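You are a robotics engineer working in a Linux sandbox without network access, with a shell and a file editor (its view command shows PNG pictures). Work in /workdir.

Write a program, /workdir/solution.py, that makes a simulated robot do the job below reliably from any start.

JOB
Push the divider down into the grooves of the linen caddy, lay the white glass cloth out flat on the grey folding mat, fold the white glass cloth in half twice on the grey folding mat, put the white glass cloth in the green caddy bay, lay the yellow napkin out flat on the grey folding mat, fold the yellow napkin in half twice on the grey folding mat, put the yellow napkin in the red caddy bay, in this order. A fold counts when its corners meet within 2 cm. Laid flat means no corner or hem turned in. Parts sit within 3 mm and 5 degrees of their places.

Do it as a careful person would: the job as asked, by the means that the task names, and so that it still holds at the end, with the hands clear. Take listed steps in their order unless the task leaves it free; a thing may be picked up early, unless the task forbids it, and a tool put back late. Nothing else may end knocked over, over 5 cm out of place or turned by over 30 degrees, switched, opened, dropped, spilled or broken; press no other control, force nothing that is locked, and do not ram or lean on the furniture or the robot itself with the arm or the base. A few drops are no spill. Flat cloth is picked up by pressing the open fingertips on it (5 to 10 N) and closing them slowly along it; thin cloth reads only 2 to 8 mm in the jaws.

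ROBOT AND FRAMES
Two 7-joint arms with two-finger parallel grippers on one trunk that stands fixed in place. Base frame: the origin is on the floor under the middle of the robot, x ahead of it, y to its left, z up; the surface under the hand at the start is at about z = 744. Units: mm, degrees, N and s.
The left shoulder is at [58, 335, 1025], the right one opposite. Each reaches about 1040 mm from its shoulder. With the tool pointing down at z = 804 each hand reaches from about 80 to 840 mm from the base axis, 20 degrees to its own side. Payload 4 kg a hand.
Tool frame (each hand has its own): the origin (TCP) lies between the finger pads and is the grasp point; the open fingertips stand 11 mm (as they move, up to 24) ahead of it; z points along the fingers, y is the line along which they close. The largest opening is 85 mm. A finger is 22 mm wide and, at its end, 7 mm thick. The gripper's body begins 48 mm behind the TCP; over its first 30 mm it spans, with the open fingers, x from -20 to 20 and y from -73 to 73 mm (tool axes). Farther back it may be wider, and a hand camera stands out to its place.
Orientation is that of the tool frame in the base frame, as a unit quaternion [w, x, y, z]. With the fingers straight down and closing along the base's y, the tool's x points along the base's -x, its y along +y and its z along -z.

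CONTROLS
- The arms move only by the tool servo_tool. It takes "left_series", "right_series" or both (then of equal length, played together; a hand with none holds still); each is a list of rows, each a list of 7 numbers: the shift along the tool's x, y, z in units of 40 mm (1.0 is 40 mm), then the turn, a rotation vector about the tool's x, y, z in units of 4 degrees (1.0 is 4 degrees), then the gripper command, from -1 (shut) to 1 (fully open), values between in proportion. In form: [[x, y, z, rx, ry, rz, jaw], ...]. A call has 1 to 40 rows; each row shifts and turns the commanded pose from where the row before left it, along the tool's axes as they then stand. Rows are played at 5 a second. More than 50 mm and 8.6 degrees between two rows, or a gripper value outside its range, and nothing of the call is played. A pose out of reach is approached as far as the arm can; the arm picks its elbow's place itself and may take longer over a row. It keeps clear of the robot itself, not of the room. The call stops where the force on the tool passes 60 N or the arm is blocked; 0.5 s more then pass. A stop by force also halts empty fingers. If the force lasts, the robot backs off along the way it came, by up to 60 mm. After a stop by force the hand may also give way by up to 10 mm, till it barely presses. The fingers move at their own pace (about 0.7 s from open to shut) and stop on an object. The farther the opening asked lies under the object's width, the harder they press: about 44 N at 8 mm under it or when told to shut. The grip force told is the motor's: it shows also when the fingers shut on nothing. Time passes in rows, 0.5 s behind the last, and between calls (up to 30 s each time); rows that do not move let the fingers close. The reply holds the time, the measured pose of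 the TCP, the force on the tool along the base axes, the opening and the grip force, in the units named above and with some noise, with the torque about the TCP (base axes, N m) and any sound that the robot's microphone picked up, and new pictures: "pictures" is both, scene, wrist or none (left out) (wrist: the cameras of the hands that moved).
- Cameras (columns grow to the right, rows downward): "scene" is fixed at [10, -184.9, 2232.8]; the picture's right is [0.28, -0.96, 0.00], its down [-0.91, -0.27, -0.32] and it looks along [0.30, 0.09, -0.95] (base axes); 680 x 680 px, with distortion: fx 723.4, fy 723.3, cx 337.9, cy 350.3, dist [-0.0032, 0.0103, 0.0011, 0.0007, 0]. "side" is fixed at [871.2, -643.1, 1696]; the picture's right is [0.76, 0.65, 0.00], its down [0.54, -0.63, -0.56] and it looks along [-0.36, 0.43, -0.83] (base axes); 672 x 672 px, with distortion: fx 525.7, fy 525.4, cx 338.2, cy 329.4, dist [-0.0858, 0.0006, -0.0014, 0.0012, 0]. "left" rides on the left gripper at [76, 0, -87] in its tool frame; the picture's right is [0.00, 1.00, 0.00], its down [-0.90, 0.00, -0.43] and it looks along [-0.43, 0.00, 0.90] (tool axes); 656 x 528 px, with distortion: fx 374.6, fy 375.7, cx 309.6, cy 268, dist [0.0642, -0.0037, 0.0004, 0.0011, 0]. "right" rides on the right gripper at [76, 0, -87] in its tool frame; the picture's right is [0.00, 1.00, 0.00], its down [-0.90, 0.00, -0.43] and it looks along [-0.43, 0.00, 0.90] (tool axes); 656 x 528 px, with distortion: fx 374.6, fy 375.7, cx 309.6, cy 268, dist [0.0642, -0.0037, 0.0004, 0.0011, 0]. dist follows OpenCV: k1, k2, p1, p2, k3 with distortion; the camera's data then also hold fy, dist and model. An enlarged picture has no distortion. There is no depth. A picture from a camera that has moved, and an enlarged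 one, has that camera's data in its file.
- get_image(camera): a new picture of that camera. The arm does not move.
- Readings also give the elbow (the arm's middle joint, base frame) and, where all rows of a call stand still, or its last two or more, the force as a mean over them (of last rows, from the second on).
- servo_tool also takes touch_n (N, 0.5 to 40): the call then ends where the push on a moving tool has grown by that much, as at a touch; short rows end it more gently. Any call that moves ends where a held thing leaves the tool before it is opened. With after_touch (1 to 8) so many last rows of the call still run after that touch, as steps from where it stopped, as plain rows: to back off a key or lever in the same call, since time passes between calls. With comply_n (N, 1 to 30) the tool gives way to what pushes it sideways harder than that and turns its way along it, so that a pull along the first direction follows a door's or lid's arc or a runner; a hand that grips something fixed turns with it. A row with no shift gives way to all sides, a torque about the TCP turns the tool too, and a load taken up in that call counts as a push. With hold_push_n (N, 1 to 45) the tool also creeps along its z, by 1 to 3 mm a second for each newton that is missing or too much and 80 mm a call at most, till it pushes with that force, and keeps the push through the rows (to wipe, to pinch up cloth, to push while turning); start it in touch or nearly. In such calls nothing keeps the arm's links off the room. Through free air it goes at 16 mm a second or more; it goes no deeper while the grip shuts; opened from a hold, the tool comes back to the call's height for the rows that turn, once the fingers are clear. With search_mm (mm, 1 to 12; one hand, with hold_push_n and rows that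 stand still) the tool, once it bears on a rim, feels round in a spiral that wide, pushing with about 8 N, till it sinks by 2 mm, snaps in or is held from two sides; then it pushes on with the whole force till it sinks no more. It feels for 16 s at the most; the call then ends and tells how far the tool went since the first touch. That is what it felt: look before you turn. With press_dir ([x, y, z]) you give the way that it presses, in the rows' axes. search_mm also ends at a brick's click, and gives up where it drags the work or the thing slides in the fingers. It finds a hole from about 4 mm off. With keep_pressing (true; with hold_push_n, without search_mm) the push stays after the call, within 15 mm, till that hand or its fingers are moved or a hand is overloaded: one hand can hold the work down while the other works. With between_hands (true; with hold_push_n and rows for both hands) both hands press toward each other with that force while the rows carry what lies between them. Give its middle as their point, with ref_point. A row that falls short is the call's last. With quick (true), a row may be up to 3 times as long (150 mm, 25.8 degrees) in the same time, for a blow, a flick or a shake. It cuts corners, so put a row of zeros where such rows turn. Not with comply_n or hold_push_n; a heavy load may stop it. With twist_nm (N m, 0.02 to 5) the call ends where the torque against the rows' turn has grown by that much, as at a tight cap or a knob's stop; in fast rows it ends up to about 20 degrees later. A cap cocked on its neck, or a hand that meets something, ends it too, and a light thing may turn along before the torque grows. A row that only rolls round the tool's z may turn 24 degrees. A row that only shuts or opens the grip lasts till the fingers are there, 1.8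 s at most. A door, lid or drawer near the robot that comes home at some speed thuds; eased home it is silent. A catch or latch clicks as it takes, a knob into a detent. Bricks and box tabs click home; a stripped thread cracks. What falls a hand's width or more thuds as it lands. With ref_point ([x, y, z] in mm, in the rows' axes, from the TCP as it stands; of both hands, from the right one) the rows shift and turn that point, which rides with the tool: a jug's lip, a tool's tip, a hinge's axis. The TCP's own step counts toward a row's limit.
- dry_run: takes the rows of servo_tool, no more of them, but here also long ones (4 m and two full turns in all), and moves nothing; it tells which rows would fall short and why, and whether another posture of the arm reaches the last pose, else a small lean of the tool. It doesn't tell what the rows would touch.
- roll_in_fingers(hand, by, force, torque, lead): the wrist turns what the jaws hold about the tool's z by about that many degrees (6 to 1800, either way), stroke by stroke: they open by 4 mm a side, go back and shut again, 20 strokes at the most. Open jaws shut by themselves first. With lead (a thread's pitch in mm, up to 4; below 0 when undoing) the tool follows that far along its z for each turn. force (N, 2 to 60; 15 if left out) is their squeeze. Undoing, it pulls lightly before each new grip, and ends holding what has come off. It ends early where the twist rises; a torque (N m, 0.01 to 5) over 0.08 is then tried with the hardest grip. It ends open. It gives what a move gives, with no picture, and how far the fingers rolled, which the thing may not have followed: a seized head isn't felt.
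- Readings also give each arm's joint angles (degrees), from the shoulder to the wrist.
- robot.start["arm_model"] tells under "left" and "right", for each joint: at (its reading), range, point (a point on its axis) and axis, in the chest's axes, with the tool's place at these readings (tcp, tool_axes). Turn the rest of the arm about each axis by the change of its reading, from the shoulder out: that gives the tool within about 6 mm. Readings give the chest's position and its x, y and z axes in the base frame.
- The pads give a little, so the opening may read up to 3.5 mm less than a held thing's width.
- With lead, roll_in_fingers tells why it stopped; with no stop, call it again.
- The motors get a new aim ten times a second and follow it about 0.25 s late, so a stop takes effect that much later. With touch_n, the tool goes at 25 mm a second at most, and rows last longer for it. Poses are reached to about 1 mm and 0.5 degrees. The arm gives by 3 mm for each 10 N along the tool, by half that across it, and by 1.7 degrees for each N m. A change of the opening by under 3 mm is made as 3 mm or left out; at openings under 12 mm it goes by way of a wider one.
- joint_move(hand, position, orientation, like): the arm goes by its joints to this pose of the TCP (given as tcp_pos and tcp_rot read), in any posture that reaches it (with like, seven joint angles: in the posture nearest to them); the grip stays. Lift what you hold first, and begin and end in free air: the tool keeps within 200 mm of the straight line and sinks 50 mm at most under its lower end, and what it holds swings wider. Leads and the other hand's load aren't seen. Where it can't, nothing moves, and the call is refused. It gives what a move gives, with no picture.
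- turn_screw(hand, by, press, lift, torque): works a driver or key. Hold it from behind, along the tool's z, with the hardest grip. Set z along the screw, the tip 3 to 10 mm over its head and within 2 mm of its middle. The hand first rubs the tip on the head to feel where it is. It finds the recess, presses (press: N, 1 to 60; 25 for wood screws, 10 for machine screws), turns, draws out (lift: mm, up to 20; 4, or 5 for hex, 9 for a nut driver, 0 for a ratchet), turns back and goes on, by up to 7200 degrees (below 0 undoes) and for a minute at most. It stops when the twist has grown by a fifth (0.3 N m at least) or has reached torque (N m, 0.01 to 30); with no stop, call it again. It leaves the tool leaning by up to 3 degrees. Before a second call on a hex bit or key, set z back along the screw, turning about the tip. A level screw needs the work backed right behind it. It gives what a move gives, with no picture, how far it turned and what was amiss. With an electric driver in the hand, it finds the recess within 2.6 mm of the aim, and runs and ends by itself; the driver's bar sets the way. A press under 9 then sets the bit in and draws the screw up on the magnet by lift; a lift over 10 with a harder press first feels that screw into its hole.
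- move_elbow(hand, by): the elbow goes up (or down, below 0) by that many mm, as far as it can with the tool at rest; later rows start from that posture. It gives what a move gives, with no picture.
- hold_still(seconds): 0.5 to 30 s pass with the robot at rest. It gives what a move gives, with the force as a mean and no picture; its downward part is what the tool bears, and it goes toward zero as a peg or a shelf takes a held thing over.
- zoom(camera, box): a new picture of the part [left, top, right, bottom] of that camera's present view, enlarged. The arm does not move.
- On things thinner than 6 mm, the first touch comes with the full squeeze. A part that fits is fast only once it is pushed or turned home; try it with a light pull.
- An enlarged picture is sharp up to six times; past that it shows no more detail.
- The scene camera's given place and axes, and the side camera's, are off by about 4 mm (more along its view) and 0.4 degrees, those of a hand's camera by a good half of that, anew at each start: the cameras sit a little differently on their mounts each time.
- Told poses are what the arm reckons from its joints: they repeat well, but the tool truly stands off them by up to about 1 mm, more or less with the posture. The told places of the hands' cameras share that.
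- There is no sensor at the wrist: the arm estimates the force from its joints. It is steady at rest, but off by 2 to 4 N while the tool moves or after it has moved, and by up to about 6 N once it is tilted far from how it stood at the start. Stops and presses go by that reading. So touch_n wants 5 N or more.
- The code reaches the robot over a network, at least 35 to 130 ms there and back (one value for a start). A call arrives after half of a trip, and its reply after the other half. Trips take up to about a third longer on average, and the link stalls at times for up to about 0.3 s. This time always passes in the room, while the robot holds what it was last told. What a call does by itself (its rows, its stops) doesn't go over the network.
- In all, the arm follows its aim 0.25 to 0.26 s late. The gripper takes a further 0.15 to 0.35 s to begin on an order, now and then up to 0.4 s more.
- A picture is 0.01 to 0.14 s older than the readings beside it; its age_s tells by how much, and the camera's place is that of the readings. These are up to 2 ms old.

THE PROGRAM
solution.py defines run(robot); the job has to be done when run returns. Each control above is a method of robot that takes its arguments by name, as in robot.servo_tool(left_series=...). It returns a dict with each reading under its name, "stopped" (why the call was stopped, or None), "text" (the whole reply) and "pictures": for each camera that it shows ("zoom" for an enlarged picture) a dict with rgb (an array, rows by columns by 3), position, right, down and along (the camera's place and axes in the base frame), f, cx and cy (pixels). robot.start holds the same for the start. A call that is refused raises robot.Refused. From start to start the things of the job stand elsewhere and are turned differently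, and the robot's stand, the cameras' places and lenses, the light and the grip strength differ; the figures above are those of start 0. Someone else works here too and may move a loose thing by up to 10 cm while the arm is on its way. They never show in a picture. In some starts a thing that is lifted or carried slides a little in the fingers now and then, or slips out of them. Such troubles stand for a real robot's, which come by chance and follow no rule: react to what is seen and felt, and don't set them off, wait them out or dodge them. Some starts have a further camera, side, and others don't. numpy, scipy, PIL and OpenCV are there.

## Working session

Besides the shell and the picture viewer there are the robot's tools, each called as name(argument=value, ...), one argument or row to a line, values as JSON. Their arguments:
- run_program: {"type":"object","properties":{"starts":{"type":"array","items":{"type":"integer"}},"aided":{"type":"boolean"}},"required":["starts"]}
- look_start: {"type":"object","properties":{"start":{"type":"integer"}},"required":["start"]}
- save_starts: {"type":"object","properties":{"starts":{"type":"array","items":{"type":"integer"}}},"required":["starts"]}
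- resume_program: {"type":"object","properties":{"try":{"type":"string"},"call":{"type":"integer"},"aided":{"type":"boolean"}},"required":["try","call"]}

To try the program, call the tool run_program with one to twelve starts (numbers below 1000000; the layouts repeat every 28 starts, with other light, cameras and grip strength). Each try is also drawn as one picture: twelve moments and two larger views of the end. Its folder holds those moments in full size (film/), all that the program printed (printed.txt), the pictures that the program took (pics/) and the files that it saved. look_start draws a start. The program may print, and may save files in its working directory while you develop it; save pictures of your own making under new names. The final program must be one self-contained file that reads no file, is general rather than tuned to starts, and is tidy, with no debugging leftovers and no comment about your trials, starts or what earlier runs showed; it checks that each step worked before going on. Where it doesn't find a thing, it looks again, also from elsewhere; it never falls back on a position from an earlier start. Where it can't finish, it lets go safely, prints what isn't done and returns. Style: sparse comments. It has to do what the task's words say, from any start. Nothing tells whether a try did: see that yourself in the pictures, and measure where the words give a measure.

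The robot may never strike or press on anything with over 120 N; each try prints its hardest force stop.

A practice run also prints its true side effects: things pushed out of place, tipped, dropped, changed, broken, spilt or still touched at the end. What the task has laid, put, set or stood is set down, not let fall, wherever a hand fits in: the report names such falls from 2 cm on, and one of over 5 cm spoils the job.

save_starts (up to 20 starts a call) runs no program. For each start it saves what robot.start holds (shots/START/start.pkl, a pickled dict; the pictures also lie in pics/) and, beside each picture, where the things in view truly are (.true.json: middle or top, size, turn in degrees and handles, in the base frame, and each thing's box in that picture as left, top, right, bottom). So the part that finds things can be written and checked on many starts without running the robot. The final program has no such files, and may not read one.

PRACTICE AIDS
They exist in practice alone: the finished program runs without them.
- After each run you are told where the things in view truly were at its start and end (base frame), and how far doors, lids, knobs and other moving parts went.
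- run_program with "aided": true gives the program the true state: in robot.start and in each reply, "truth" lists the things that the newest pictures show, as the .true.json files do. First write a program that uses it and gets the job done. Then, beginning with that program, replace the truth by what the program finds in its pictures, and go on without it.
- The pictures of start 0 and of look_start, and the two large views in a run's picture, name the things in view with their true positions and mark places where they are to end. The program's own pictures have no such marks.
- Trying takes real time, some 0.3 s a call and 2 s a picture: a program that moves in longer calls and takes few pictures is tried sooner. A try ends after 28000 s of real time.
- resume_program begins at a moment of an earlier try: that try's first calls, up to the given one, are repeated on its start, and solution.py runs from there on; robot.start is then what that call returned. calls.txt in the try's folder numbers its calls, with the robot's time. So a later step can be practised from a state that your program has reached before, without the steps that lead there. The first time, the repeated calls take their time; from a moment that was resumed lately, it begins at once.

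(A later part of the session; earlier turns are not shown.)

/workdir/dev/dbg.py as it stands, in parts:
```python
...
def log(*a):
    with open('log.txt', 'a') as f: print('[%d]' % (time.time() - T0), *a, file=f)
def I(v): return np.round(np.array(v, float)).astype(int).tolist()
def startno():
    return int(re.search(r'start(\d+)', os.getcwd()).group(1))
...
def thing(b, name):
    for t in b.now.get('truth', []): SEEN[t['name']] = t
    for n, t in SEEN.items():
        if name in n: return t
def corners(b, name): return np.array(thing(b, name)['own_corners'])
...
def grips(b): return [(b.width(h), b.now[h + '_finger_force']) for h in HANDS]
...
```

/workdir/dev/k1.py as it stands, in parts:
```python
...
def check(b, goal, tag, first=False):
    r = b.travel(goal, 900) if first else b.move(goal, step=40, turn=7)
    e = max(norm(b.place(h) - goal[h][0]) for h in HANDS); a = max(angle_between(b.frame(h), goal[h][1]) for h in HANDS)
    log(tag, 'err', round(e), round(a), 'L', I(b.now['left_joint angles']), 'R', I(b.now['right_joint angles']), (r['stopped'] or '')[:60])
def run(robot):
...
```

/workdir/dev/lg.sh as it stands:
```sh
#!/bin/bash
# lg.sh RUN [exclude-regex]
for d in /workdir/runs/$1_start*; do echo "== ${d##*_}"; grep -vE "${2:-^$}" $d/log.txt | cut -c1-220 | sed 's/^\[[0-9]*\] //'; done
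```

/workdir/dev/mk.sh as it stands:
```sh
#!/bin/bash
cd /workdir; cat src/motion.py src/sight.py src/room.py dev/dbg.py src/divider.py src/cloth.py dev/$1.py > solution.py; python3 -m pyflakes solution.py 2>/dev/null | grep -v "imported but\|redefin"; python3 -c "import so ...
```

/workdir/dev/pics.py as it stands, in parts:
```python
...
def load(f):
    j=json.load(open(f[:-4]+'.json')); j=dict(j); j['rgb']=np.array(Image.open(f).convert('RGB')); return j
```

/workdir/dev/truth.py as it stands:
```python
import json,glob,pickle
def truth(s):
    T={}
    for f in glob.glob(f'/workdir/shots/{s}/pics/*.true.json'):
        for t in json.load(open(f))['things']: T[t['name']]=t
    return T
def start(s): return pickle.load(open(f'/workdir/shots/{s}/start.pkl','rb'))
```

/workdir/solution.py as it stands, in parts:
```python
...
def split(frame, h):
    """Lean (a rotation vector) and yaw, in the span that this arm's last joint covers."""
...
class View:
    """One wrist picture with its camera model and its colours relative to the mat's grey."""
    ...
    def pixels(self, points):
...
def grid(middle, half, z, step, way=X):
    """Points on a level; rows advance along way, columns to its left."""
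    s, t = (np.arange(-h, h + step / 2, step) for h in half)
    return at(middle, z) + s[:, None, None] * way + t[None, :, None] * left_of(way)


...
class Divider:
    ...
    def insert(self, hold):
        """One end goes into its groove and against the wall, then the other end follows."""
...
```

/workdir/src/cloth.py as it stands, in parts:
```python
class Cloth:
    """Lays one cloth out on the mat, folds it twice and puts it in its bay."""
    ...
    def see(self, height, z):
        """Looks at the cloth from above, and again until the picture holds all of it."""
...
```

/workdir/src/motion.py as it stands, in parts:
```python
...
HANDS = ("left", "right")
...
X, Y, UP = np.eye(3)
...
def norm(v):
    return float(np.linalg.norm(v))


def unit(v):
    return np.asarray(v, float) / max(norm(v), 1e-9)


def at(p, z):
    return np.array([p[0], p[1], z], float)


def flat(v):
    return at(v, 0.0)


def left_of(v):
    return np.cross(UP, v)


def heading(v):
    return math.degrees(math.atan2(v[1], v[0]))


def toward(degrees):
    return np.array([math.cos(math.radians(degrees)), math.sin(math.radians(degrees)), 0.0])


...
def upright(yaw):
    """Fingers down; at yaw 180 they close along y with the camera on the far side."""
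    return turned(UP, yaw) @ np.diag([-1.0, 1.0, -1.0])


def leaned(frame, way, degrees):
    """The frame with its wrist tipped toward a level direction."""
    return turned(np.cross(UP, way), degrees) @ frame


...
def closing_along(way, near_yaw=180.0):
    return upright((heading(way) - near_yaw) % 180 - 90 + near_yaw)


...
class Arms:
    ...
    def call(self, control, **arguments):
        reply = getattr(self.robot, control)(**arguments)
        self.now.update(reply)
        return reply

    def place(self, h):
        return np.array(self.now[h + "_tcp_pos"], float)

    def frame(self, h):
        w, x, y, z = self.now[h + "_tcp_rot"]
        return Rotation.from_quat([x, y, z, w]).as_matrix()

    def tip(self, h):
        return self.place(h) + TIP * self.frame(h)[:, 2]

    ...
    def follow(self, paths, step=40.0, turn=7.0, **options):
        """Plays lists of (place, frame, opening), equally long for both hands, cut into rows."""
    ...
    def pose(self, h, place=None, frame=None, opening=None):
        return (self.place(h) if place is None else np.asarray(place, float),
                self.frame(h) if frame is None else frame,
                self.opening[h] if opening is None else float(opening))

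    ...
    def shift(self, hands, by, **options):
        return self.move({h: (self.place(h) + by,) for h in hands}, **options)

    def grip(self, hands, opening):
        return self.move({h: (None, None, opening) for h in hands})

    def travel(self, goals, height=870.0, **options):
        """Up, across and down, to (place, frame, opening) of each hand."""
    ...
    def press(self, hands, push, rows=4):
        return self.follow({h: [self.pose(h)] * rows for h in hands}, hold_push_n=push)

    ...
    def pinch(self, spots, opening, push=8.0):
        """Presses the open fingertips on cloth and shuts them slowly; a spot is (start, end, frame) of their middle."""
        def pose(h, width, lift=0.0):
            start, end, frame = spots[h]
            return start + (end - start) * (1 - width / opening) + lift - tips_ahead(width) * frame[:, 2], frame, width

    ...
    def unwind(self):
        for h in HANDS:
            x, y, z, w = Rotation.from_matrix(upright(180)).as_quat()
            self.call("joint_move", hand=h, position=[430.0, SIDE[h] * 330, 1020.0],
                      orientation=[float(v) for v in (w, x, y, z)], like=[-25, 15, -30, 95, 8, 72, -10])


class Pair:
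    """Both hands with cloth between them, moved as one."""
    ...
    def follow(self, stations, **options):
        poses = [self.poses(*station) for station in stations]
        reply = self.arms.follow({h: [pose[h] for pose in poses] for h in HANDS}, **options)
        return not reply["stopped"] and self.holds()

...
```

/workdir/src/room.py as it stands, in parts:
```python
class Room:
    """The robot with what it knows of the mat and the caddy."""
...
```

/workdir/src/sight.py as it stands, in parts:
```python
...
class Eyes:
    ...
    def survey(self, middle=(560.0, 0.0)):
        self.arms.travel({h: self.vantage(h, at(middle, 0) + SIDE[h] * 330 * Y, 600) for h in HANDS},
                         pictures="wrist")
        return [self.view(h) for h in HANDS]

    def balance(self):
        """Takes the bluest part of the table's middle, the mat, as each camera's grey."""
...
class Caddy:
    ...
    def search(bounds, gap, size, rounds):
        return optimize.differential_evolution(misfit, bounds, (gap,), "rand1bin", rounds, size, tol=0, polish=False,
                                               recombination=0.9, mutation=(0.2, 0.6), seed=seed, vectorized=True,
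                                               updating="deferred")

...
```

```bash
cd /workdir; dev/lg.sh 037 'BAY|DECK|slide at|gripped|drag' | head -90; ls runs/043_start16/pics | head -40; grep err runs/043_start16/log.txt | grep -v see
```

```text
== start11
  pinch [(2.7, 10.0, 742), (2.7, 11.5, 741)] 758.0
 hang [[303, 54, 772], [383, -298, 772], [392, -306, 773], [317, 47, 774]] 910.0 0.11 t 40.1
    [(2.7, 10.1), (2.7, 11.5)] None
 down [[354, 69, 745], [440, -283, 746], [447, -290, 745], [364, 60, 745]] 771.0 0.5 t 44.1
    [(2.7, 10.7), (2.7, 11.6)] None [[477, 74, 755], [554, -240, 755]]
FOLD1 46 gaps [3, -14, 0] [7, -10, -2] sides [362, 12, 359, 14] 759.0 0.54
slid L [-1, 12] R [3, 14] [448, -290, 745] [365, 59, 745] 761.0
  err [[0, 0, 1], [0, 0, -1]]
  pinch [(2.4, 3.7, 746), (2.7, 3.7, 745)] 778.0
hang s [-56, -25, -28, -52] b [56, 52, 42, 55] z [29, 43, 25, 31] [(2.4, 3.8), (2.7, 3.5)]
FOLD2 a [6, -6, 1, 0] b [6, -1, -8, 3] spread 15 [747, 745, 747, 746] 776.0 0.28
  err [[0, 0, 0]]
  pinch [(7.3, 15.7, 748)] 778.0
    (2.7, 26.5) None
END green scoop a [0, -6, 3, 3] b [12, -1, -13, 2] spread 26 [748, 748, 750, 749] 777.0 0.28
== start123
  pinch [(2.8, 6.3, 742), (2.4, 13.3, 742)] 758.0
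 hang [[288, 51, 770], [389, -296, 767], [398, -303, 768], [311, 46, 771]] 906.0 0.1 t 37.9
    [(2.8, 6.7), (2.4, 12.9)] None
 down [[353, 69, 745], [439, -282, 747], [445, -290, 745], [364, 59, 745]] 770.0 0.5 t 41.9
    [(2.8, 5.4), (2.4, 12.9)] None [[477, 74, 754], [554, -239, 754]]
FOLD1 46 gaps [10, -11, 0] [6, -7, -2] sides [362, 9, 357, 15] 759.0 0.54
slid L [5, 11] R [2, 12] [448, -288, 745] [369, 60, 745] 760.0
  err [[0, 0, 0], [0, 1, 0]]
  pinch [(3.6, 4.1, 747), (2.4, 6.5, 746)] 781.0
hang s [-50, -16, -19, -47] b [57, 36, 45, 49] z [29, 30, 24, 29] [(2.0, 26.2), (2.4, 5.9)]
FOLD2 a [3, -4, 2, -1] b [7, -5, 0, -2] spread 14 [749, 745, 747, 748] 774.0 0.26
  err [[0, 0, -1]]
  pinch [(2.4, 27.0, 747)] 773.0
    (2.0, 26.9) None
END green scoop a [-3, -5, 4, 3] b [12, -4, -2, -6] spread 19 [748, 748, 750, 751] 774.0 0.27
== start151
  pinch [(3.2, 4.1, 742), (2.7, 9.9, 742)] 758.0
 hang [[289, 50, 770], [388, -297, 769], [398, -303, 770], [313, 43, 769]] 908.0 0.1 t 39.5
    [(2.7, 3.3), (2.7, 9.9)] None
 down [[353, 68, 745], [440, -282, 747], [447, -288, 745], [362, 56, 745]] 771.0 0.49 t 43.5
    [(2.7, 4.3), (2.7, 9.8)] None [[476, 75, 755], [555, -240, 755]]
FOLD1 46 gaps [8, -11, 0] [5, -5, -2] sides [362, 7, 356, 14] 760.0 0.54
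slid L [4, 10] R [3, 9] [451, -289, 745] [365, 56, 745] 758.0
  err [[-1, 0, -1], [0, 1, 0]]
  pinch [(2.4, 5.6, 746), (3.2, 3.4, 746)] 773.0
hang s [-47, -28, -41, -46] b [53, 51, 51, 50] z [31, 34, 30, 31] [(2.4, 5.2), (2.7, 2.4)]
FOLD2 a [7, -8, 0, 1] b [6, -2, -4, -1] spread 17 [748, 745, 746, 747] 765.0 0.27
  err [[0, 0, 0]]
  pinch [(6.5, 11.5, 748)] 767.0
    (3.6, 21.9) None
END green scoop a [1, -5, 1, 3] b [11, -2, -6, -3] spread 17 [748, 748, 750, 751] 769.0 0.28
== start39
  pinch [(2.7, 10.3, 741), (4.2, 2.9, 742)] 758.0
 hang [[293, 54, 772], [395, -292, 766], [404, -299, 769], [319, 47, 773]] 907.0 0.09 t 38.9
    [(2.7, 10.0), (2.3, 23.0)] None
 down [[354, 69, 745], [440, -282, 746], [450, -290, 745], [364, 59, 745]] 771.0 0.49 t 43.0
    [(2.7, 9.4), (2.3, 22.6)] None [[477, 74, 756], [555, -240, 755]]
FOLD1 46 gaps [8, -11, 0] [9, -8, -1] sides [361, 12, 358, 14] 761.0 0.54
slid L [4, 11] R [5, 12] [451, -289, 745] [366, 59, 745] 759.0
  err [[0, 0, 0], [0, 1, -1]]
  pinch [(5.7, 3.8, 746), (4.9, 3.1, 746)] 775.0
hang s [-50, -32, -36, -48] b [58, 48, 43, 45] z [29, 35, 26, 31] [(1.9, 22.8), (1.9, 22.7)]
FOLD2 a [7, -8, 1, 1] b [11, -3, -6, -1] spread 20 [747, 745, 746, 748] 766.0 0.27
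  err [[1, 1, 0]]
  pinch [(7.6, 9.5, 749)] 770.0
    (2.3, 22.9) None
END green scoop a [4, -6, 0, 2] b [8, 0, -3, -5] spread 14 [748, 748, 750, 751] 773.0 0.27
== start67
  pinch [(2.8, 7.4, 742), (2.8, 5.8, 742)] 758.0
 hang [[291, 52, 773], [391, -295, 768], [400, -300, 769], [315, 46, 774]] 909.0 0.1 t 40.8
    [(2.8, 6.9), (2.8, 5.0)] None
 down [[353, 69, 745], [439, -282, 746], [445, -288, 745], [363, 60, 745]] 771.0 0.5 t 45.0
    [(2.8, 6.7), (2.8, 5.0)] None [[476, 75, 755], [554, -239, 755]]
FOLD1 46 gaps [8, -8, 0] [6, -6, -1] sides [362, 9, 359, 11] 759.0 0.54
slid L [4, 7] R [3, 10] [450, -289, 745] [364, 60, 745] 759.0
  err [[0, 0, 1], [0, 0, 0]]
  pinch [(4.3, 6.6, 746), (2.8, 4.5, 746)] 776.0
hang s [-48, -17, -21, -45] b [60, 49, 56, 57] z [31, 33, 26, 31] [(1.9, 32.0), (2.8, 4.0)]
FOLD2 a [7, -9, 0, 2] b [7, -5, -4, 2] spread 20 [749, 745, 746, 748] 770.0 0.27
  err [[0, 0, -1]]
  pinch [(9.9, 30.1, 746)] 769.0
    (9.6, 29.7) None
END green scoop a [-5, 0, 8, -3] b [5, 2, -1, -6] spread 13 [751, 748, 750, 751] 769.0 0.27
== start95
  pinch [(2.9, 10.0, 741), (2.9, 7.3, 741)] 758.0
 hang [[294, 53, 770], [391, -295, 769], [406, -299, 770], [318, 45, 771]] 908.0 0.09 t 39.2
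    [(2.9, 9.7), (2.9, 7.6)] None
 down [[354, 69, 745], [439, -282, 747], [445, -288, 745], [364, 58, 745]] 770.0 0.49 t 43.2
    [(2.9, 9.6), (2.9, 7.4)] None [[476, 74, 755], [554, -240, 754]]
FOLD1 46 gaps [9, -12, 0] [6, -6, -2] sides [361, 9, 355, 15] 760.0 0.54
slid L [4, 12] R [3, 9] [450, -287, 745] [368, 58, 745] 757.0
  err [[0, 0, 0], [-1, 1, -1]]
  pinch [(3.1, 4.4, 746), (2.9, 4.9, 746)] 770.0
000_left.json
000_left.png
000_right.json
000_right.png
000_scene.json
000_scene.png
000_side.json
000_side.png
005_left.json
005_left.png
005_right.json
005_right.png
006_right.json
006_right.png
008_right.json
008_right.png
009_right.json
009_right.png
013_left.json
013_left.png
031_right.json
031_right.png
049_right.json
049_right.png
066_right.json
066_right.png
073_right.json
073_right.png
088_right.json
088_right.png
090_right.json
090_right.png
102_right.json
102_right.png
104_left.json
104_left.png
105_left.json
105_left.png
106_left.json
106_left.png
[66]   err [[0, 0, 0], [0, 0, 1]]
[188]   err [[0, 0, 1], [-1, 0, 1]]
[305]   err [[0, 0, 1], [0, 0, 1]]
[438]   err [[0, 1, 0], [1, 0, -1]]
[584]   err [[0, -1, 0]]
[724]   err [[-1, 0, 0], [0, 0, 1]]
[825]   err [[0, 0, 1], [0, 0, 1]]
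[919]   err [[0, 1, 1], [0, 0, 1]]
[1026]   err [[1, 0, 1], [0, -1, 1]]
```

```bash
cd /workdir; cat > dev/np.py <<'E'
# np.py COLS SIZE half run:start:i,j ... rectified note views -> pics/m.png
import sys,glob,pickle; sys.path.insert(0,'/workdir')
from solution import *
from PIL import Image, ImageDraw
cols,size,half=int(sys.argv[1]),int(sys.argv[2]),float(sys.argv[3]); tiles=[]
for a in sys.argv[4:]:
    run,s,ix=a.split(':')
    N=[pickle.load(open(f,'rb')) for f in sorted(glob.glob(f'/workdir/runs/{run}_start{s}/note*.pkl'))]
    N=[n for n in N if 'view' in n]
    for i in ([int(i) for i in ix.split(',')] if ix else range(len(N))):
        if not -len(N)<=i<len(N): continue
        n=N[i]; v=View(n['view']['picture'],n['view']['mount'],n['view']['grey']); c=np.array(n['t']['centre'],float); z=float(n['points'][0,2]) if len(n['points']) else 745
        st=2*half/size; G=grid(c,(half,half),z,st)[::-1,::-1]
        px=v.pixels(G).astype(np.float32); im=cv2.remap(np.asarray(n['view']['picture']['rgb']),px[...,0],px[...,1],cv2.INTER_CUBIC).astype(float)
        im=np.clip(im*235/np.percentile(im,99.5),0,255).astype(np.uint8)
        I_=Image.fromarray(im[:size,:size]); d=ImageDraw.Draw(I_)
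        for k,p in enumerate(n['C']):
            x,y=(c[1]+half-p[1])/st,(c[0]+half-p[0])/st; d.ellipse([x-2,y-2,x+2,y+2],fill=['red','lime','cyan','magenta'][k])
        d.text((3,3),f'{s}:{i}',fill='red'); tiles.append(I_)
M=Image.new('RGB',(cols*size,-(-len(tiles)//cols)*size))
for k,t in enumerate(tiles): M.paste(t,(k%cols*size,k//cols*size))
M.save('/workdir/pics/m.png')
E
python3 dev/np.py 4 380 230 043:16:1,2,3,5,11,12 043:3:5,6,8 043:21:5,8 043:14:5
```

```text
(no output)
```

View /workdir/pics/m.png

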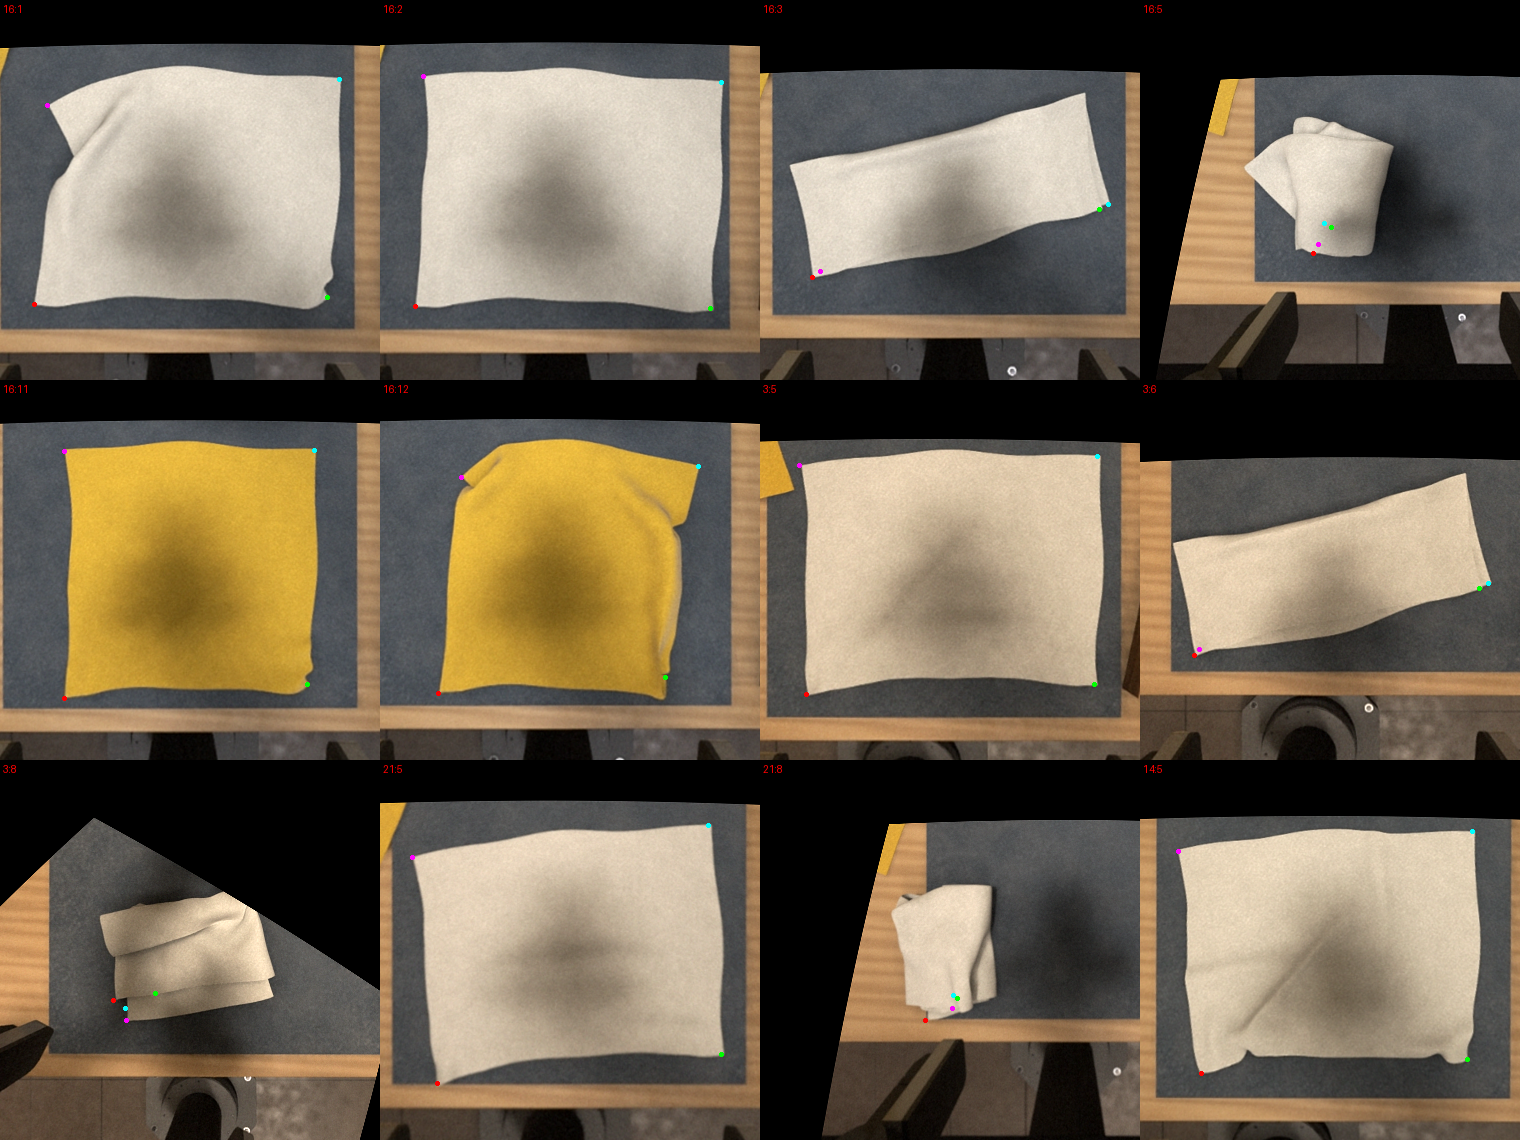

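```bash
cd /workdir; sed -n 58,92p runs/043_start16/calls.txt | cut -c1-250; ls runs/043_start16 runs/043_start16/film
```

```text
58 179.8 s servo_tool
59 184.4 s servo_tool
60 185.2 s servo_tool
61 186.6 s servo_tool
62 187.8 s servo_tool
63 189.0 s servo_tool
64 191.3 s servo_tool
65 197.2 s servo_tool
66 201.2 s servo_tool
67 205.7 s servo_tool
68 206.7 s servo_tool
69 208.1 s servo_tool
70 210.3 s servo_tool
71 212.0 s servo_tool
72 218.4 s servo_tool
73 222.4 s servo_tool
74 223.4 s servo_tool
75 224.4 s servo_tool
76 226.3 s servo_tool
77 227.9 s servo_tool
78 230.1 s servo_tool
79 231.8 s servo_tool
80 233.1 s servo_tool
81 236.7 s servo_tool
82 237.5 s servo_tool
83 239.1 s servo_tool
84 241.7 s servo_tool
85 242.5 s servo_tool
86 245.5 s servo_tool
87 250.2 s servo_tool
88 251.3 s servo_tool
89 252.7 s servo_tool
90 255.2 s servo_tool
91 260.8 s servo_tool
92 262.5 s servo_tool
runs/043_start16:
calls.txt
film
film.png
log.txt
note001.pkl
note002.pkl
note003.pkl
note004.pkl
note005.pkl
note006.pkl
note007.pkl
note008.pkl
note009.pkl
note010.pkl
note011.pkl
note012.pkl
note013.pkl
note014.pkl
note015.pkl
note016.pkl
note017.pkl
note018.pkl
pics
printed.txt
solution.py

runs/043_start16/film:
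00_0s.png
01_24s.png
02_58s.png
03_76s.png
04_97s.png
05_115s.png
06_151s.png
07_184s.png
08_222s.png
09_268s.png
10_341s.png
11_386s.png
```

View /workdir/runs/043_start16/film.png

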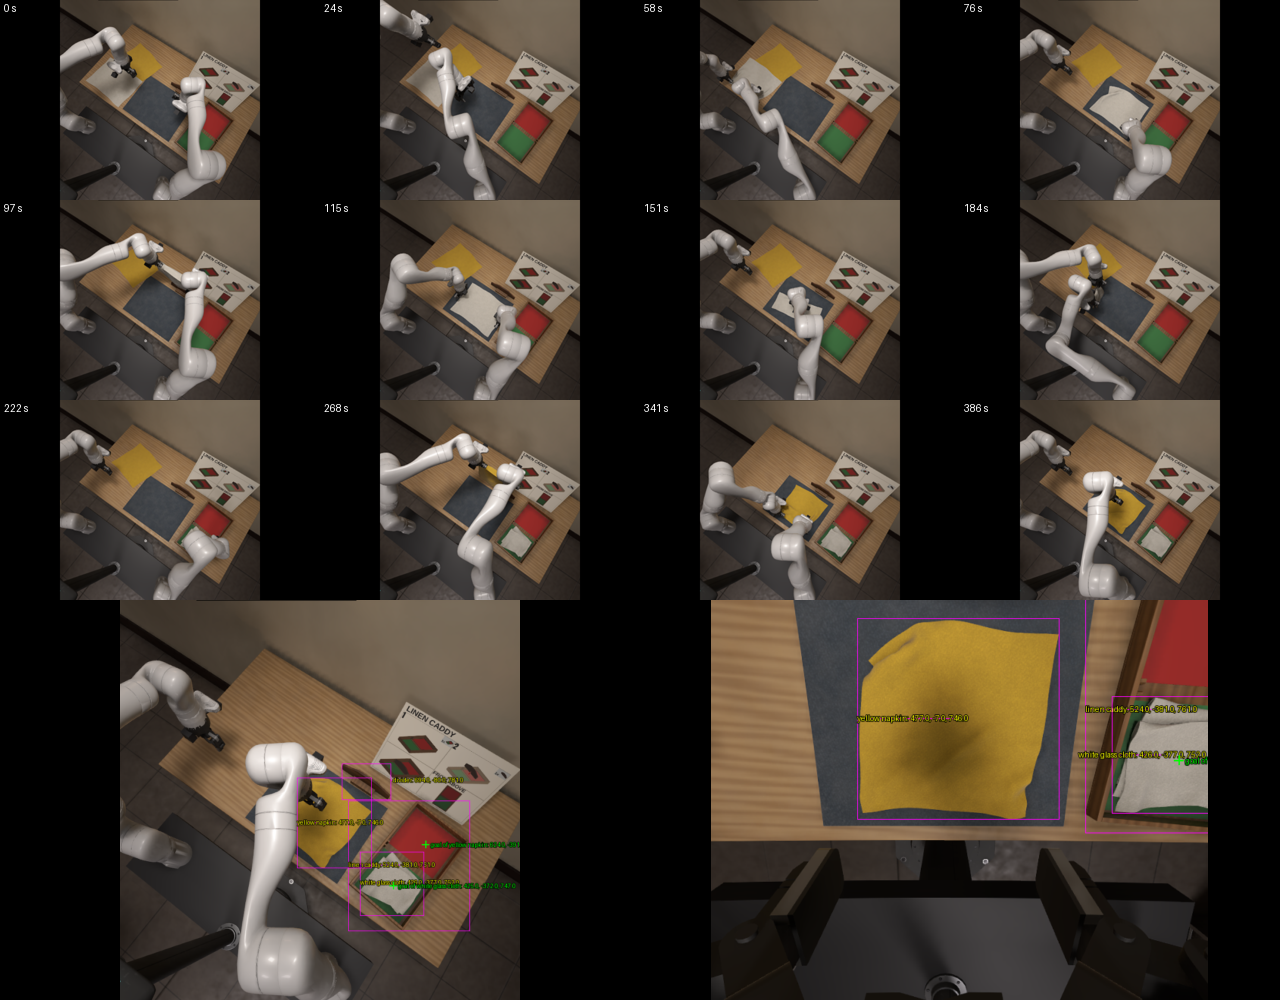

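```bash
cd /workdir; sed -n 48,68p runs/043_start16/calls.txt | cut -c1-250; grep -n "" runs/043_start16/log.txt | sed -n 14,24p | cut -c1-150; python3 - <<'E'
import sys; sys.path.insert(0,'/workdir')
from solution import *
from PIL import Image
im=[Image.open(f'/workdir/runs/043_start16/film/{n}') for n in ('07_184s.png',)]
im[0].save('/workdir/pics/m.png'); print(im[0].size)
E
```

```text
48 150.1 s servo_tool
49 150.9 s servo_tool
50 152.5 s servo_tool
51 153.5 s servo_tool
52 154.3 s servo_tool
53 157.9 s servo_tool
54 164.0 s servo_tool
55 165.2 s servo_tool
56 166.6 s servo_tool
57 174.2 s servo_tool
58 179.8 s servo_tool
59 184.4 s servo_tool
60 185.2 s servo_tool
61 186.6 s servo_tool
62 187.8 s servo_tool
63 189.0 s servo_tool
64 191.3 s servo_tool
65 197.2 s servo_tool
66 201.2 s servo_tool
67 205.7 s servo_tool
68 206.7 s servo_tool
14:[342]   pinch [(3.4, 8.2, 746), (2.7, 4.6, 746)]
15:[363]   hang [(2.7, 5.3), (2.7, 4.2)]
16:[403] white see gapL [5, 10] gapR [3, 12] len 357 359 [[-40, -194, 1], [-122, 155, 1]] 760.0 0.54 t 147 
17:[427] white see gapL [4, 9] gapR [3, 13] len 354 358 [[-40, -193, 1], [-122, 155, 1]] 761.0 0.53 t 158 
18:[427] white spots gapL [4, 9] gapR [3, 13] len 354 358 [[-40, -193, 1], [-122, 155, 1]] 761.0 0.53 t 158 [[120, 4], [-12, 4]]
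19:[438]   err [[0, 1, 0], [1, 0, -1]]
20:[507]   pinch [(7.6, 27.4, 746), (2.7, 5.5, 746)]
21:[541]   hang [(2.3, 11.0), (2.7, 6.6)]
22:[569] white see a [15, -14, -7, 6] b [17, -9, -16, 8] SPREAD 39 at [-118, 129, 1] 786.0 0.21 t 197
23:[584]   err [[0, -1, 0]]
24:[609]   pinch [(7.2, 27.0, 748)]
(640, 400)
```

View /workdir/pics/m.png

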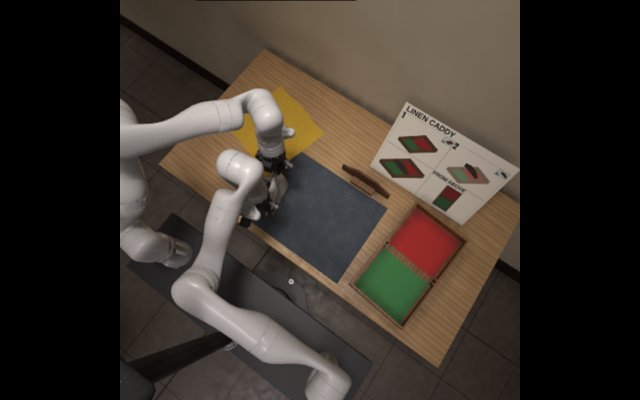

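```bash
cd /workdir; for s in 16 3; do awk '{printf "%s:%.1f(%.1f) ", $1,$2,$2-p; p=$2} END{print ""}' runs/043_start$s/calls.txt | cut -c1-1500; done; awk '{printf "%s:%.1f(%.1f) ", $1,$2,$2-p; p=$2} END{print ""}' runs/037_start11/calls.txt; cat runs/043_start16/printed.txt | head
```

```text
1:9.1(9.1) 2:17.4(8.3) 3:19.6(2.2) 4:24.4(4.8) 5:28.2(3.8) 6:31.9(3.7) 7:40.8(8.9) 8:42.4(1.6) 9:47.3(4.9) 10:48.5(1.2) 11:49.9(1.4) 12:52.0(2.1) 13:57.6(5.6) 14:58.8(1.2) 15:64.2(5.4) 16:69.2(5.0) 17:70.6(1.4) 18:72.6(2.0) 19:73.4(0.8) 20:76.0(2.6) 21:78.8(2.8) 22:81.9(3.1) 23:82.9(1.0) 24:84.3(1.4) 25:85.9(1.6) 26:91.5(5.6) 27:93.2(1.7) 28:96.7(3.5) 29:101.7(5.0) 30:103.1(1.4) 31:105.1(2.0) 32:106.0(0.9) 33:108.6(2.6) 34:111.4(2.8) 35:115.3(3.9) 36:116.3(1.0) 37:117.8(1.5) 38:121.4(3.6) 39:127.0(5.6) 40:129.2(2.2) 41:131.6(2.4) 42:135.6(4.0) 43:136.8(1.2) 44:138.2(1.4) 45:139.2(1.0) 46:143.2(4.0) 47:146.6(3.4) 48:150.1(3.5) 49:150.9(0.8) 50:152.5(1.6) 51:153.5(1.0) 52:154.3(0.8) 53:157.9(3.6) 54:164.0(6.1) 55:165.2(1.2) 56:166.6(1.4) 57:174.2(7.6) 58:179.8(5.6) 59:184.4(4.6) 60:185.2(0.8) 61:186.6(1.4) 62:187.8(1.2) 63:189.0(1.2) 64:191.3(2.3) 65:197.2(5.9) 66:201.2(4.0) 67:205.7(4.5) 68:206.7(1.0) 69:208.1(1.4) 70:210.3(2.2) 71:212.0(1.7) 72:218.4(6.4) 73:222.4(4.0) 74:223.4(1.0) 75:224.4(1.0) 76:226.3(1.9) 77:227.9(1.6) 78:230.1(2.2) 79:231.8(1.7) 80:233.1(1.3) 81:236.7(3.6) 82:237.5(0.8) 83:239.1(1.6) 84:241.7(2.6) 85:242.5(0.8) 86:245.5(3.0) 87:250.2(4.7) 88:251.3(1.1) 89:252.7(1.4) 90:255.2(2.5) 91:260.8(5.6) 92:262.5(1.7) 93:267.6(5.1) 94:273.0(5.4) 95:274.4(1.4) 96:276.4(2.0) 97:277.3(0.9) 98:280.1(2.8) 99:282.9(2.8) 100:286.0(3.1) 101:287.0(1.0) 102:288.4(1.4) 103:290.1(1.7) 104:295.7(5.6) 105:297.4(1.7) 106:301.2(3.8) 107:306.6(5.4) 108:308.0(1.4) 109:310.0(2.0) 11
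1:8.4(8.4) 2:17.1(8.7) 3:19.3(2.2) 4:23.9(4.6) 5:27.6(3.7) 6:31.6(4.0) 7:37.0(5.4) 8:38.8(1.8) 9:40.7(1.9) 10:44.2(3.5) 11:45.0(0.8) 12:46.7(1.7) 13:48.3(1.6) 14:49.1(0.8) 15:52.2(3.1) 16:55.4(3.2) 17:56.2(0.8) 18:57.8(1.6) 19:59.0(1.2) 20:59.9(0.9) 21:63.1(3.2) 22:66.3(3.2) 23:67.1(0.8) 24:68.7(1.6) 25:69.8(1.1) 26:70.6(0.8) 27:73.7(3.1) 28:78.5(4.8) 29:79.5(1.0) 30:81.0(1.5) 31:82.6(1.6) 32:88.2(5.6) 33:89.5(1.3) 34:94.9(5.4) 35:99.8(4.9) 36:101.2(1.4) 37:103.3(2.1) 38:104.2(0.9) 39:106.9(2.7) 40:109.7(2.8) 41:113.8(4.1) 42:114.9(1.1) 43:116.3(1.4) 44:118.8(2.5) 45:124.4(5.6) 46:126.8(2.4) 47:129.4(2.6) 48:133.4(4.0) 49:134.7(1.3) 50:135.9(1.2) 51:136.9(1.0) 52:141.2(4.3) 53:144.8(3.6) 54:148.3(3.5) 55:149.2(0.9) 56:150.8(1.6) 57:151.8(1.0) 58:152.7(0.9) 59:156.3(3.6) 60:162.4(6.1) 61:163.4(1.0) 62:164.8(1.4) 63:167.1(2.3) 64:172.7(5.6) 65:178.2(5.5) 66:184.1(5.9) 67:185.5(1.4) 68:186.8(1.3) 69:188.1(1.3) 70:189.8(1.7) 71:194.8(5.0) 72:199.2(4.4) 73:201.2(2.0) 74:205.3(4.1) 75:209.4(4.1) 76:210.4(1.0) 77:211.8(1.4) 78:213.7(1.9) 79:219.3(5.6) 80:225.3(6.0) 81:229.4(4.1) 82:230.4(1.0) 83:231.4(1.0) 84:233.3(1.9) 85:235.6(2.3) 86:238.1(2.5) 87:239.6(1.5) 88:241.1(1.5) 89:244.6(3.5) 90:245.6(1.0) 91:247.3(1.7) 92:251.1(3.8) 93:251.9(0.8) 94:255.2(3.3) 95:260.7(5.5) 96:261.9(1.2) 97:263.4(1.5) 98:265.5(2.1) 99:271.1(5.6) 100:272.4(1.3) 101:277.6(5.2) 102:283.1(5.5) 103:284.5(1.4) 104:286.5(2.0) 105:288.1(1.6) 106:291.0(2.9) 107:293.8(2.8) 108:296.9(3.1) 109:297.9(1.0) 110:299.4
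1:8.6(8.6) 2:16.8(8.2) 3:20.8(4.0) 4:21.9(1.1) 5:23.3(1.4) 6:26.9(3.6) 7:32.5(5.6) 8:34.7(2.2) 9:40.1(5.4) 10:44.1(4.0) 11:45.4(1.3) 12:46.8(1.4) 13:47.8(1.0) 14:49.8(2.0) 15:50.6(0.8) 16:52.1(1.5) 17:53.1(1.0) 18:53.9(0.8) 19:58.1(4.2) 20:58.3(0.2) 21:64.3(6.0) 22:64.5(0.2) 23:67.7(3.2) 24:68.7(1.0) 25:70.1(1.4) 26:73.3(3.2) 27:79.0(5.7) 28:84.4(5.4) 29:90.2(5.8) 30:91.5(1.3) 31:92.7(1.2) 32:93.8(1.1) 33:97.1(3.3) 34:103.5(6.4) 35:104.3(0.8) 36:105.9(1.6) 37:107.5(1.6) 38:108.3(0.8) 39:110.3(2.0) 40:111.1(0.8) 41:112.7(1.6) 42:114.3(1.6) 43:115.3(1.0) 44:121.7(6.4) 45:121.8(0.1) 46:122.0(0.2) 47:127.2(5.2) 48:127.3(0.1) 49:129.6(2.3) 50:130.6(1.0) 51:132.1(1.5) 52:134.1(2.0) 53:135.3(1.2) 54:140.1(4.8) 55:144.1(4.0) 56:145.6(1.5) 57:146.7(1.1) 58:148.5(1.8) 59:149.3(0.8) 60:150.9(1.6) 61:152.5(1.6) 62:153.4(0.9) 63:155.2(1.8) 64:155.3(0.1) 
```

```bash
cd /workdir
python3 - <<'E'
s=open('/workdir/dev/dbg.py').read()
s+='''
_follow = Arms.follow
def _flogged(self, paths, *a, **k):
    r = _follow(self, paths, *a, **k)
    if not r['stopped'] and not {'hold_push_n', 'comply_n', 'touch_n'} & set(k):
        off = {h: I(self.place(h) - paths[h][-1][0]) for h in paths if norm(self.place(h) - paths[h][-1][0]) > 6}
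        if off: log('  SHORT', off, [I(self.place(h)) for h in HANDS], [I(self.now[h + '_joint angles']) for h in HANDS], [l for l in r['text'].splitlines() if re.search('short|reach|limit|itself|clear', l)])
    return r
Arms.follow = _flogged
def sides(C): return [round(norm(C[i] - C[(i + 1) % 4])) for i in range(4)]
def zoom_at(b, p, half=220, cam='side'):
    if cam not in b.robot.start['pictures']: cam = 'scene'
    v = View(b.robot.start['pictures'][cam], np.zeros(6), 1)
    c = v.pixels(np.array(p, float)); r = half * v.f[0] / norm(p - v.eye)
    b.call('zoom', camera=cam, box=[int(max(0, c[0] - r)), int(max(0, c[1] - r)), int(min(670, c[0] + r)), int(min(670, c[1] + r))])
'''
open('/workdir/dev/dbg.py','w').write(s)
E
cat > dev/e38.py <<'E'

def lay_variant(c, kind, pic):
    arms, depth = c.arms, c.depth; C = corners(arms, c.colour); spots = {}; outs = {}
    for h, (own, other, far) in zip(HANDS, ((0, 1, 3), (1, 0, 2))):
        across, along = (unit(flat(C[i] - C[own])) for i in (other, far))
        if kind == 'B': p, d, w, gap = C[own] + along * 14 + across * 29, across, 44, 102 - 6
        if kind == 'A': p, d, w, gap = C[own] + along * 27 + across * 15, along, 44, 30 - 3
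        if kind == 'D': d = unit(along + across); p, w, gap = C[own] + d * 34, 44, 2 * 56 * .707 - 6
        p = at(p, 742 if p[1] > c.mat[1] + 215 else 744)
        f = closing_along(d) if kind != 'A' else upright(heading(-across) + 180)
        spots[h] = (p, p + d * w / 2, f); outs[h] = f.T @ -d
    arms.pinch(spots, w)
    pair = Pair(arms)
    if not pair.follow([(at(pair.middle + X * 8, 783), pair.line)], step=15):
        log('LOST'); arms.grip(HANDS, 40); arms.shift(HANDS, UP * 40); return
    pair.gap = c.breadth - gap
    goal = flat(c.mat - Y * 10)
    far, near, top = goal + X * 165, goal - X * (depth / 2 - {'B': 10, 'A': 10, 'D': 25}[kind]), 750 + depth
    way = far - pair.middle
    pair.follow([(at(pair.middle + X * 70 + way * 0.1, 935), pair.line, 10), (at(pair.middle + X * 70 + way * 0.35, top), pair.line, 15), (at(far, top), Y, 15)] + [(at(far, top), Y, 15)] * 5, step=30)
    C = corners(arms, c.colour); log('  hang', grips(arms), I(C - at(far, 745)))
    if pic: zoom_at(arms, at(far, 900))
    low = C[2:, 2].mean() - 745
    pair.follow([(at(far - X * 15, top - low - 4), Y, 15), (at(far - X * 90, top - low - 30), Y, 15), (at(far - X * 180, top - low - 100), Y, 10), (at(near + X * 15, 790), Y, 5), (at(near, 772), Y)], step=16)
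    if kind == 'A': pair.follow([(at(near + X * 22, 748), Y)], step=8)
    else: pair.follow([(at(near, 748), Y)], step=12)
    arms.press(HANDS, 8)
    out = {h: arms.frame(h) @ outs[h] for h in HANDS}
    arms.follow({h: [arms.pose(h, arms.place(h) + out[h] * x / 2, None, x) for x in (14, 22, 30, 38, 46, 52, 52)] for h in HANDS}, hold_push_n=8)
    if kind == 'A': arms.shift(HANDS, -X * 15, step=5, hold_push_n=8)
    arms.shift(HANDS, UP * 35)
    c.near = c.mat; c.see(480, 745)
    log('LAY', kind, sides(corners(arms, c.colour)))

def run(robot):
    room = Room(robot); arms = room.arms; arms.unwind()
    room.mat = np.array(thing(arms, 'mat')['top']); room.edge = room.mat[0] - 205
    room.eyes.survey(); room.eyes.balance()
    kind = 'BAD'[startno() // 28 % 3]
    c = Cloth(room, 'white', 280, 360, 'green')
    for i in range(4): lay_variant(c, kind, i < 2)
    k = startno() // 28 % 6
    for E, phi in [[((390, -115), 14), ((340, -115), 14)], [((390, -115), 24), ((340, -115), 24)], [((490, -115), 14), ((340, -200), 14)]][k % 3]:
        u = toward(phi); v = -left_of(u); E = at(E, 800)
        arms.travel({'left': (E + u * 132 + UP * 24, leaned(upright(phi + 180), u, 4), 0), 'right': (E + UP * 24, upright(phi), 0)})
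        pair = Pair(arms); log('pair', E, phi, [I(arms.now[h + '_joint angles']) for h in HANDS])
        pair.follow([(at(pair.middle, 942), pair.line), (at(pair.middle - v * 340, 942), pair.line)], step=25)
        log('  got', I(arms.tip('right')), [I(arms.now[h + '_joint angles']) for h in HANDS], arms.now['text'][-400:].replace('\n', ' | '))
E
dev/mk.sh e38; python3 - <<'E'
import sys; sys.path.insert(0,'/workdir/dev')
from truth import *
print([s for s in range(28) if 'side' in start(s)['pictures']]); print(start(0)['arm_model']['right']['range'])
E
```

```text
[0, 1, 2, 3, 4, 5, 6, 7, 8, 9, 10, 11, 12, 13, 14, 15, 16, 17, 18, 19, 20, 21, 22, 23, 24, 25, 26, 27]
[[-175.0, 175.0], [-126.0, 126.0], [-175.0, 175.0], [2.0, 145.0], [-175.0, 175.0], [-117.0, 117.0], [-175.0, 175.0]]
```

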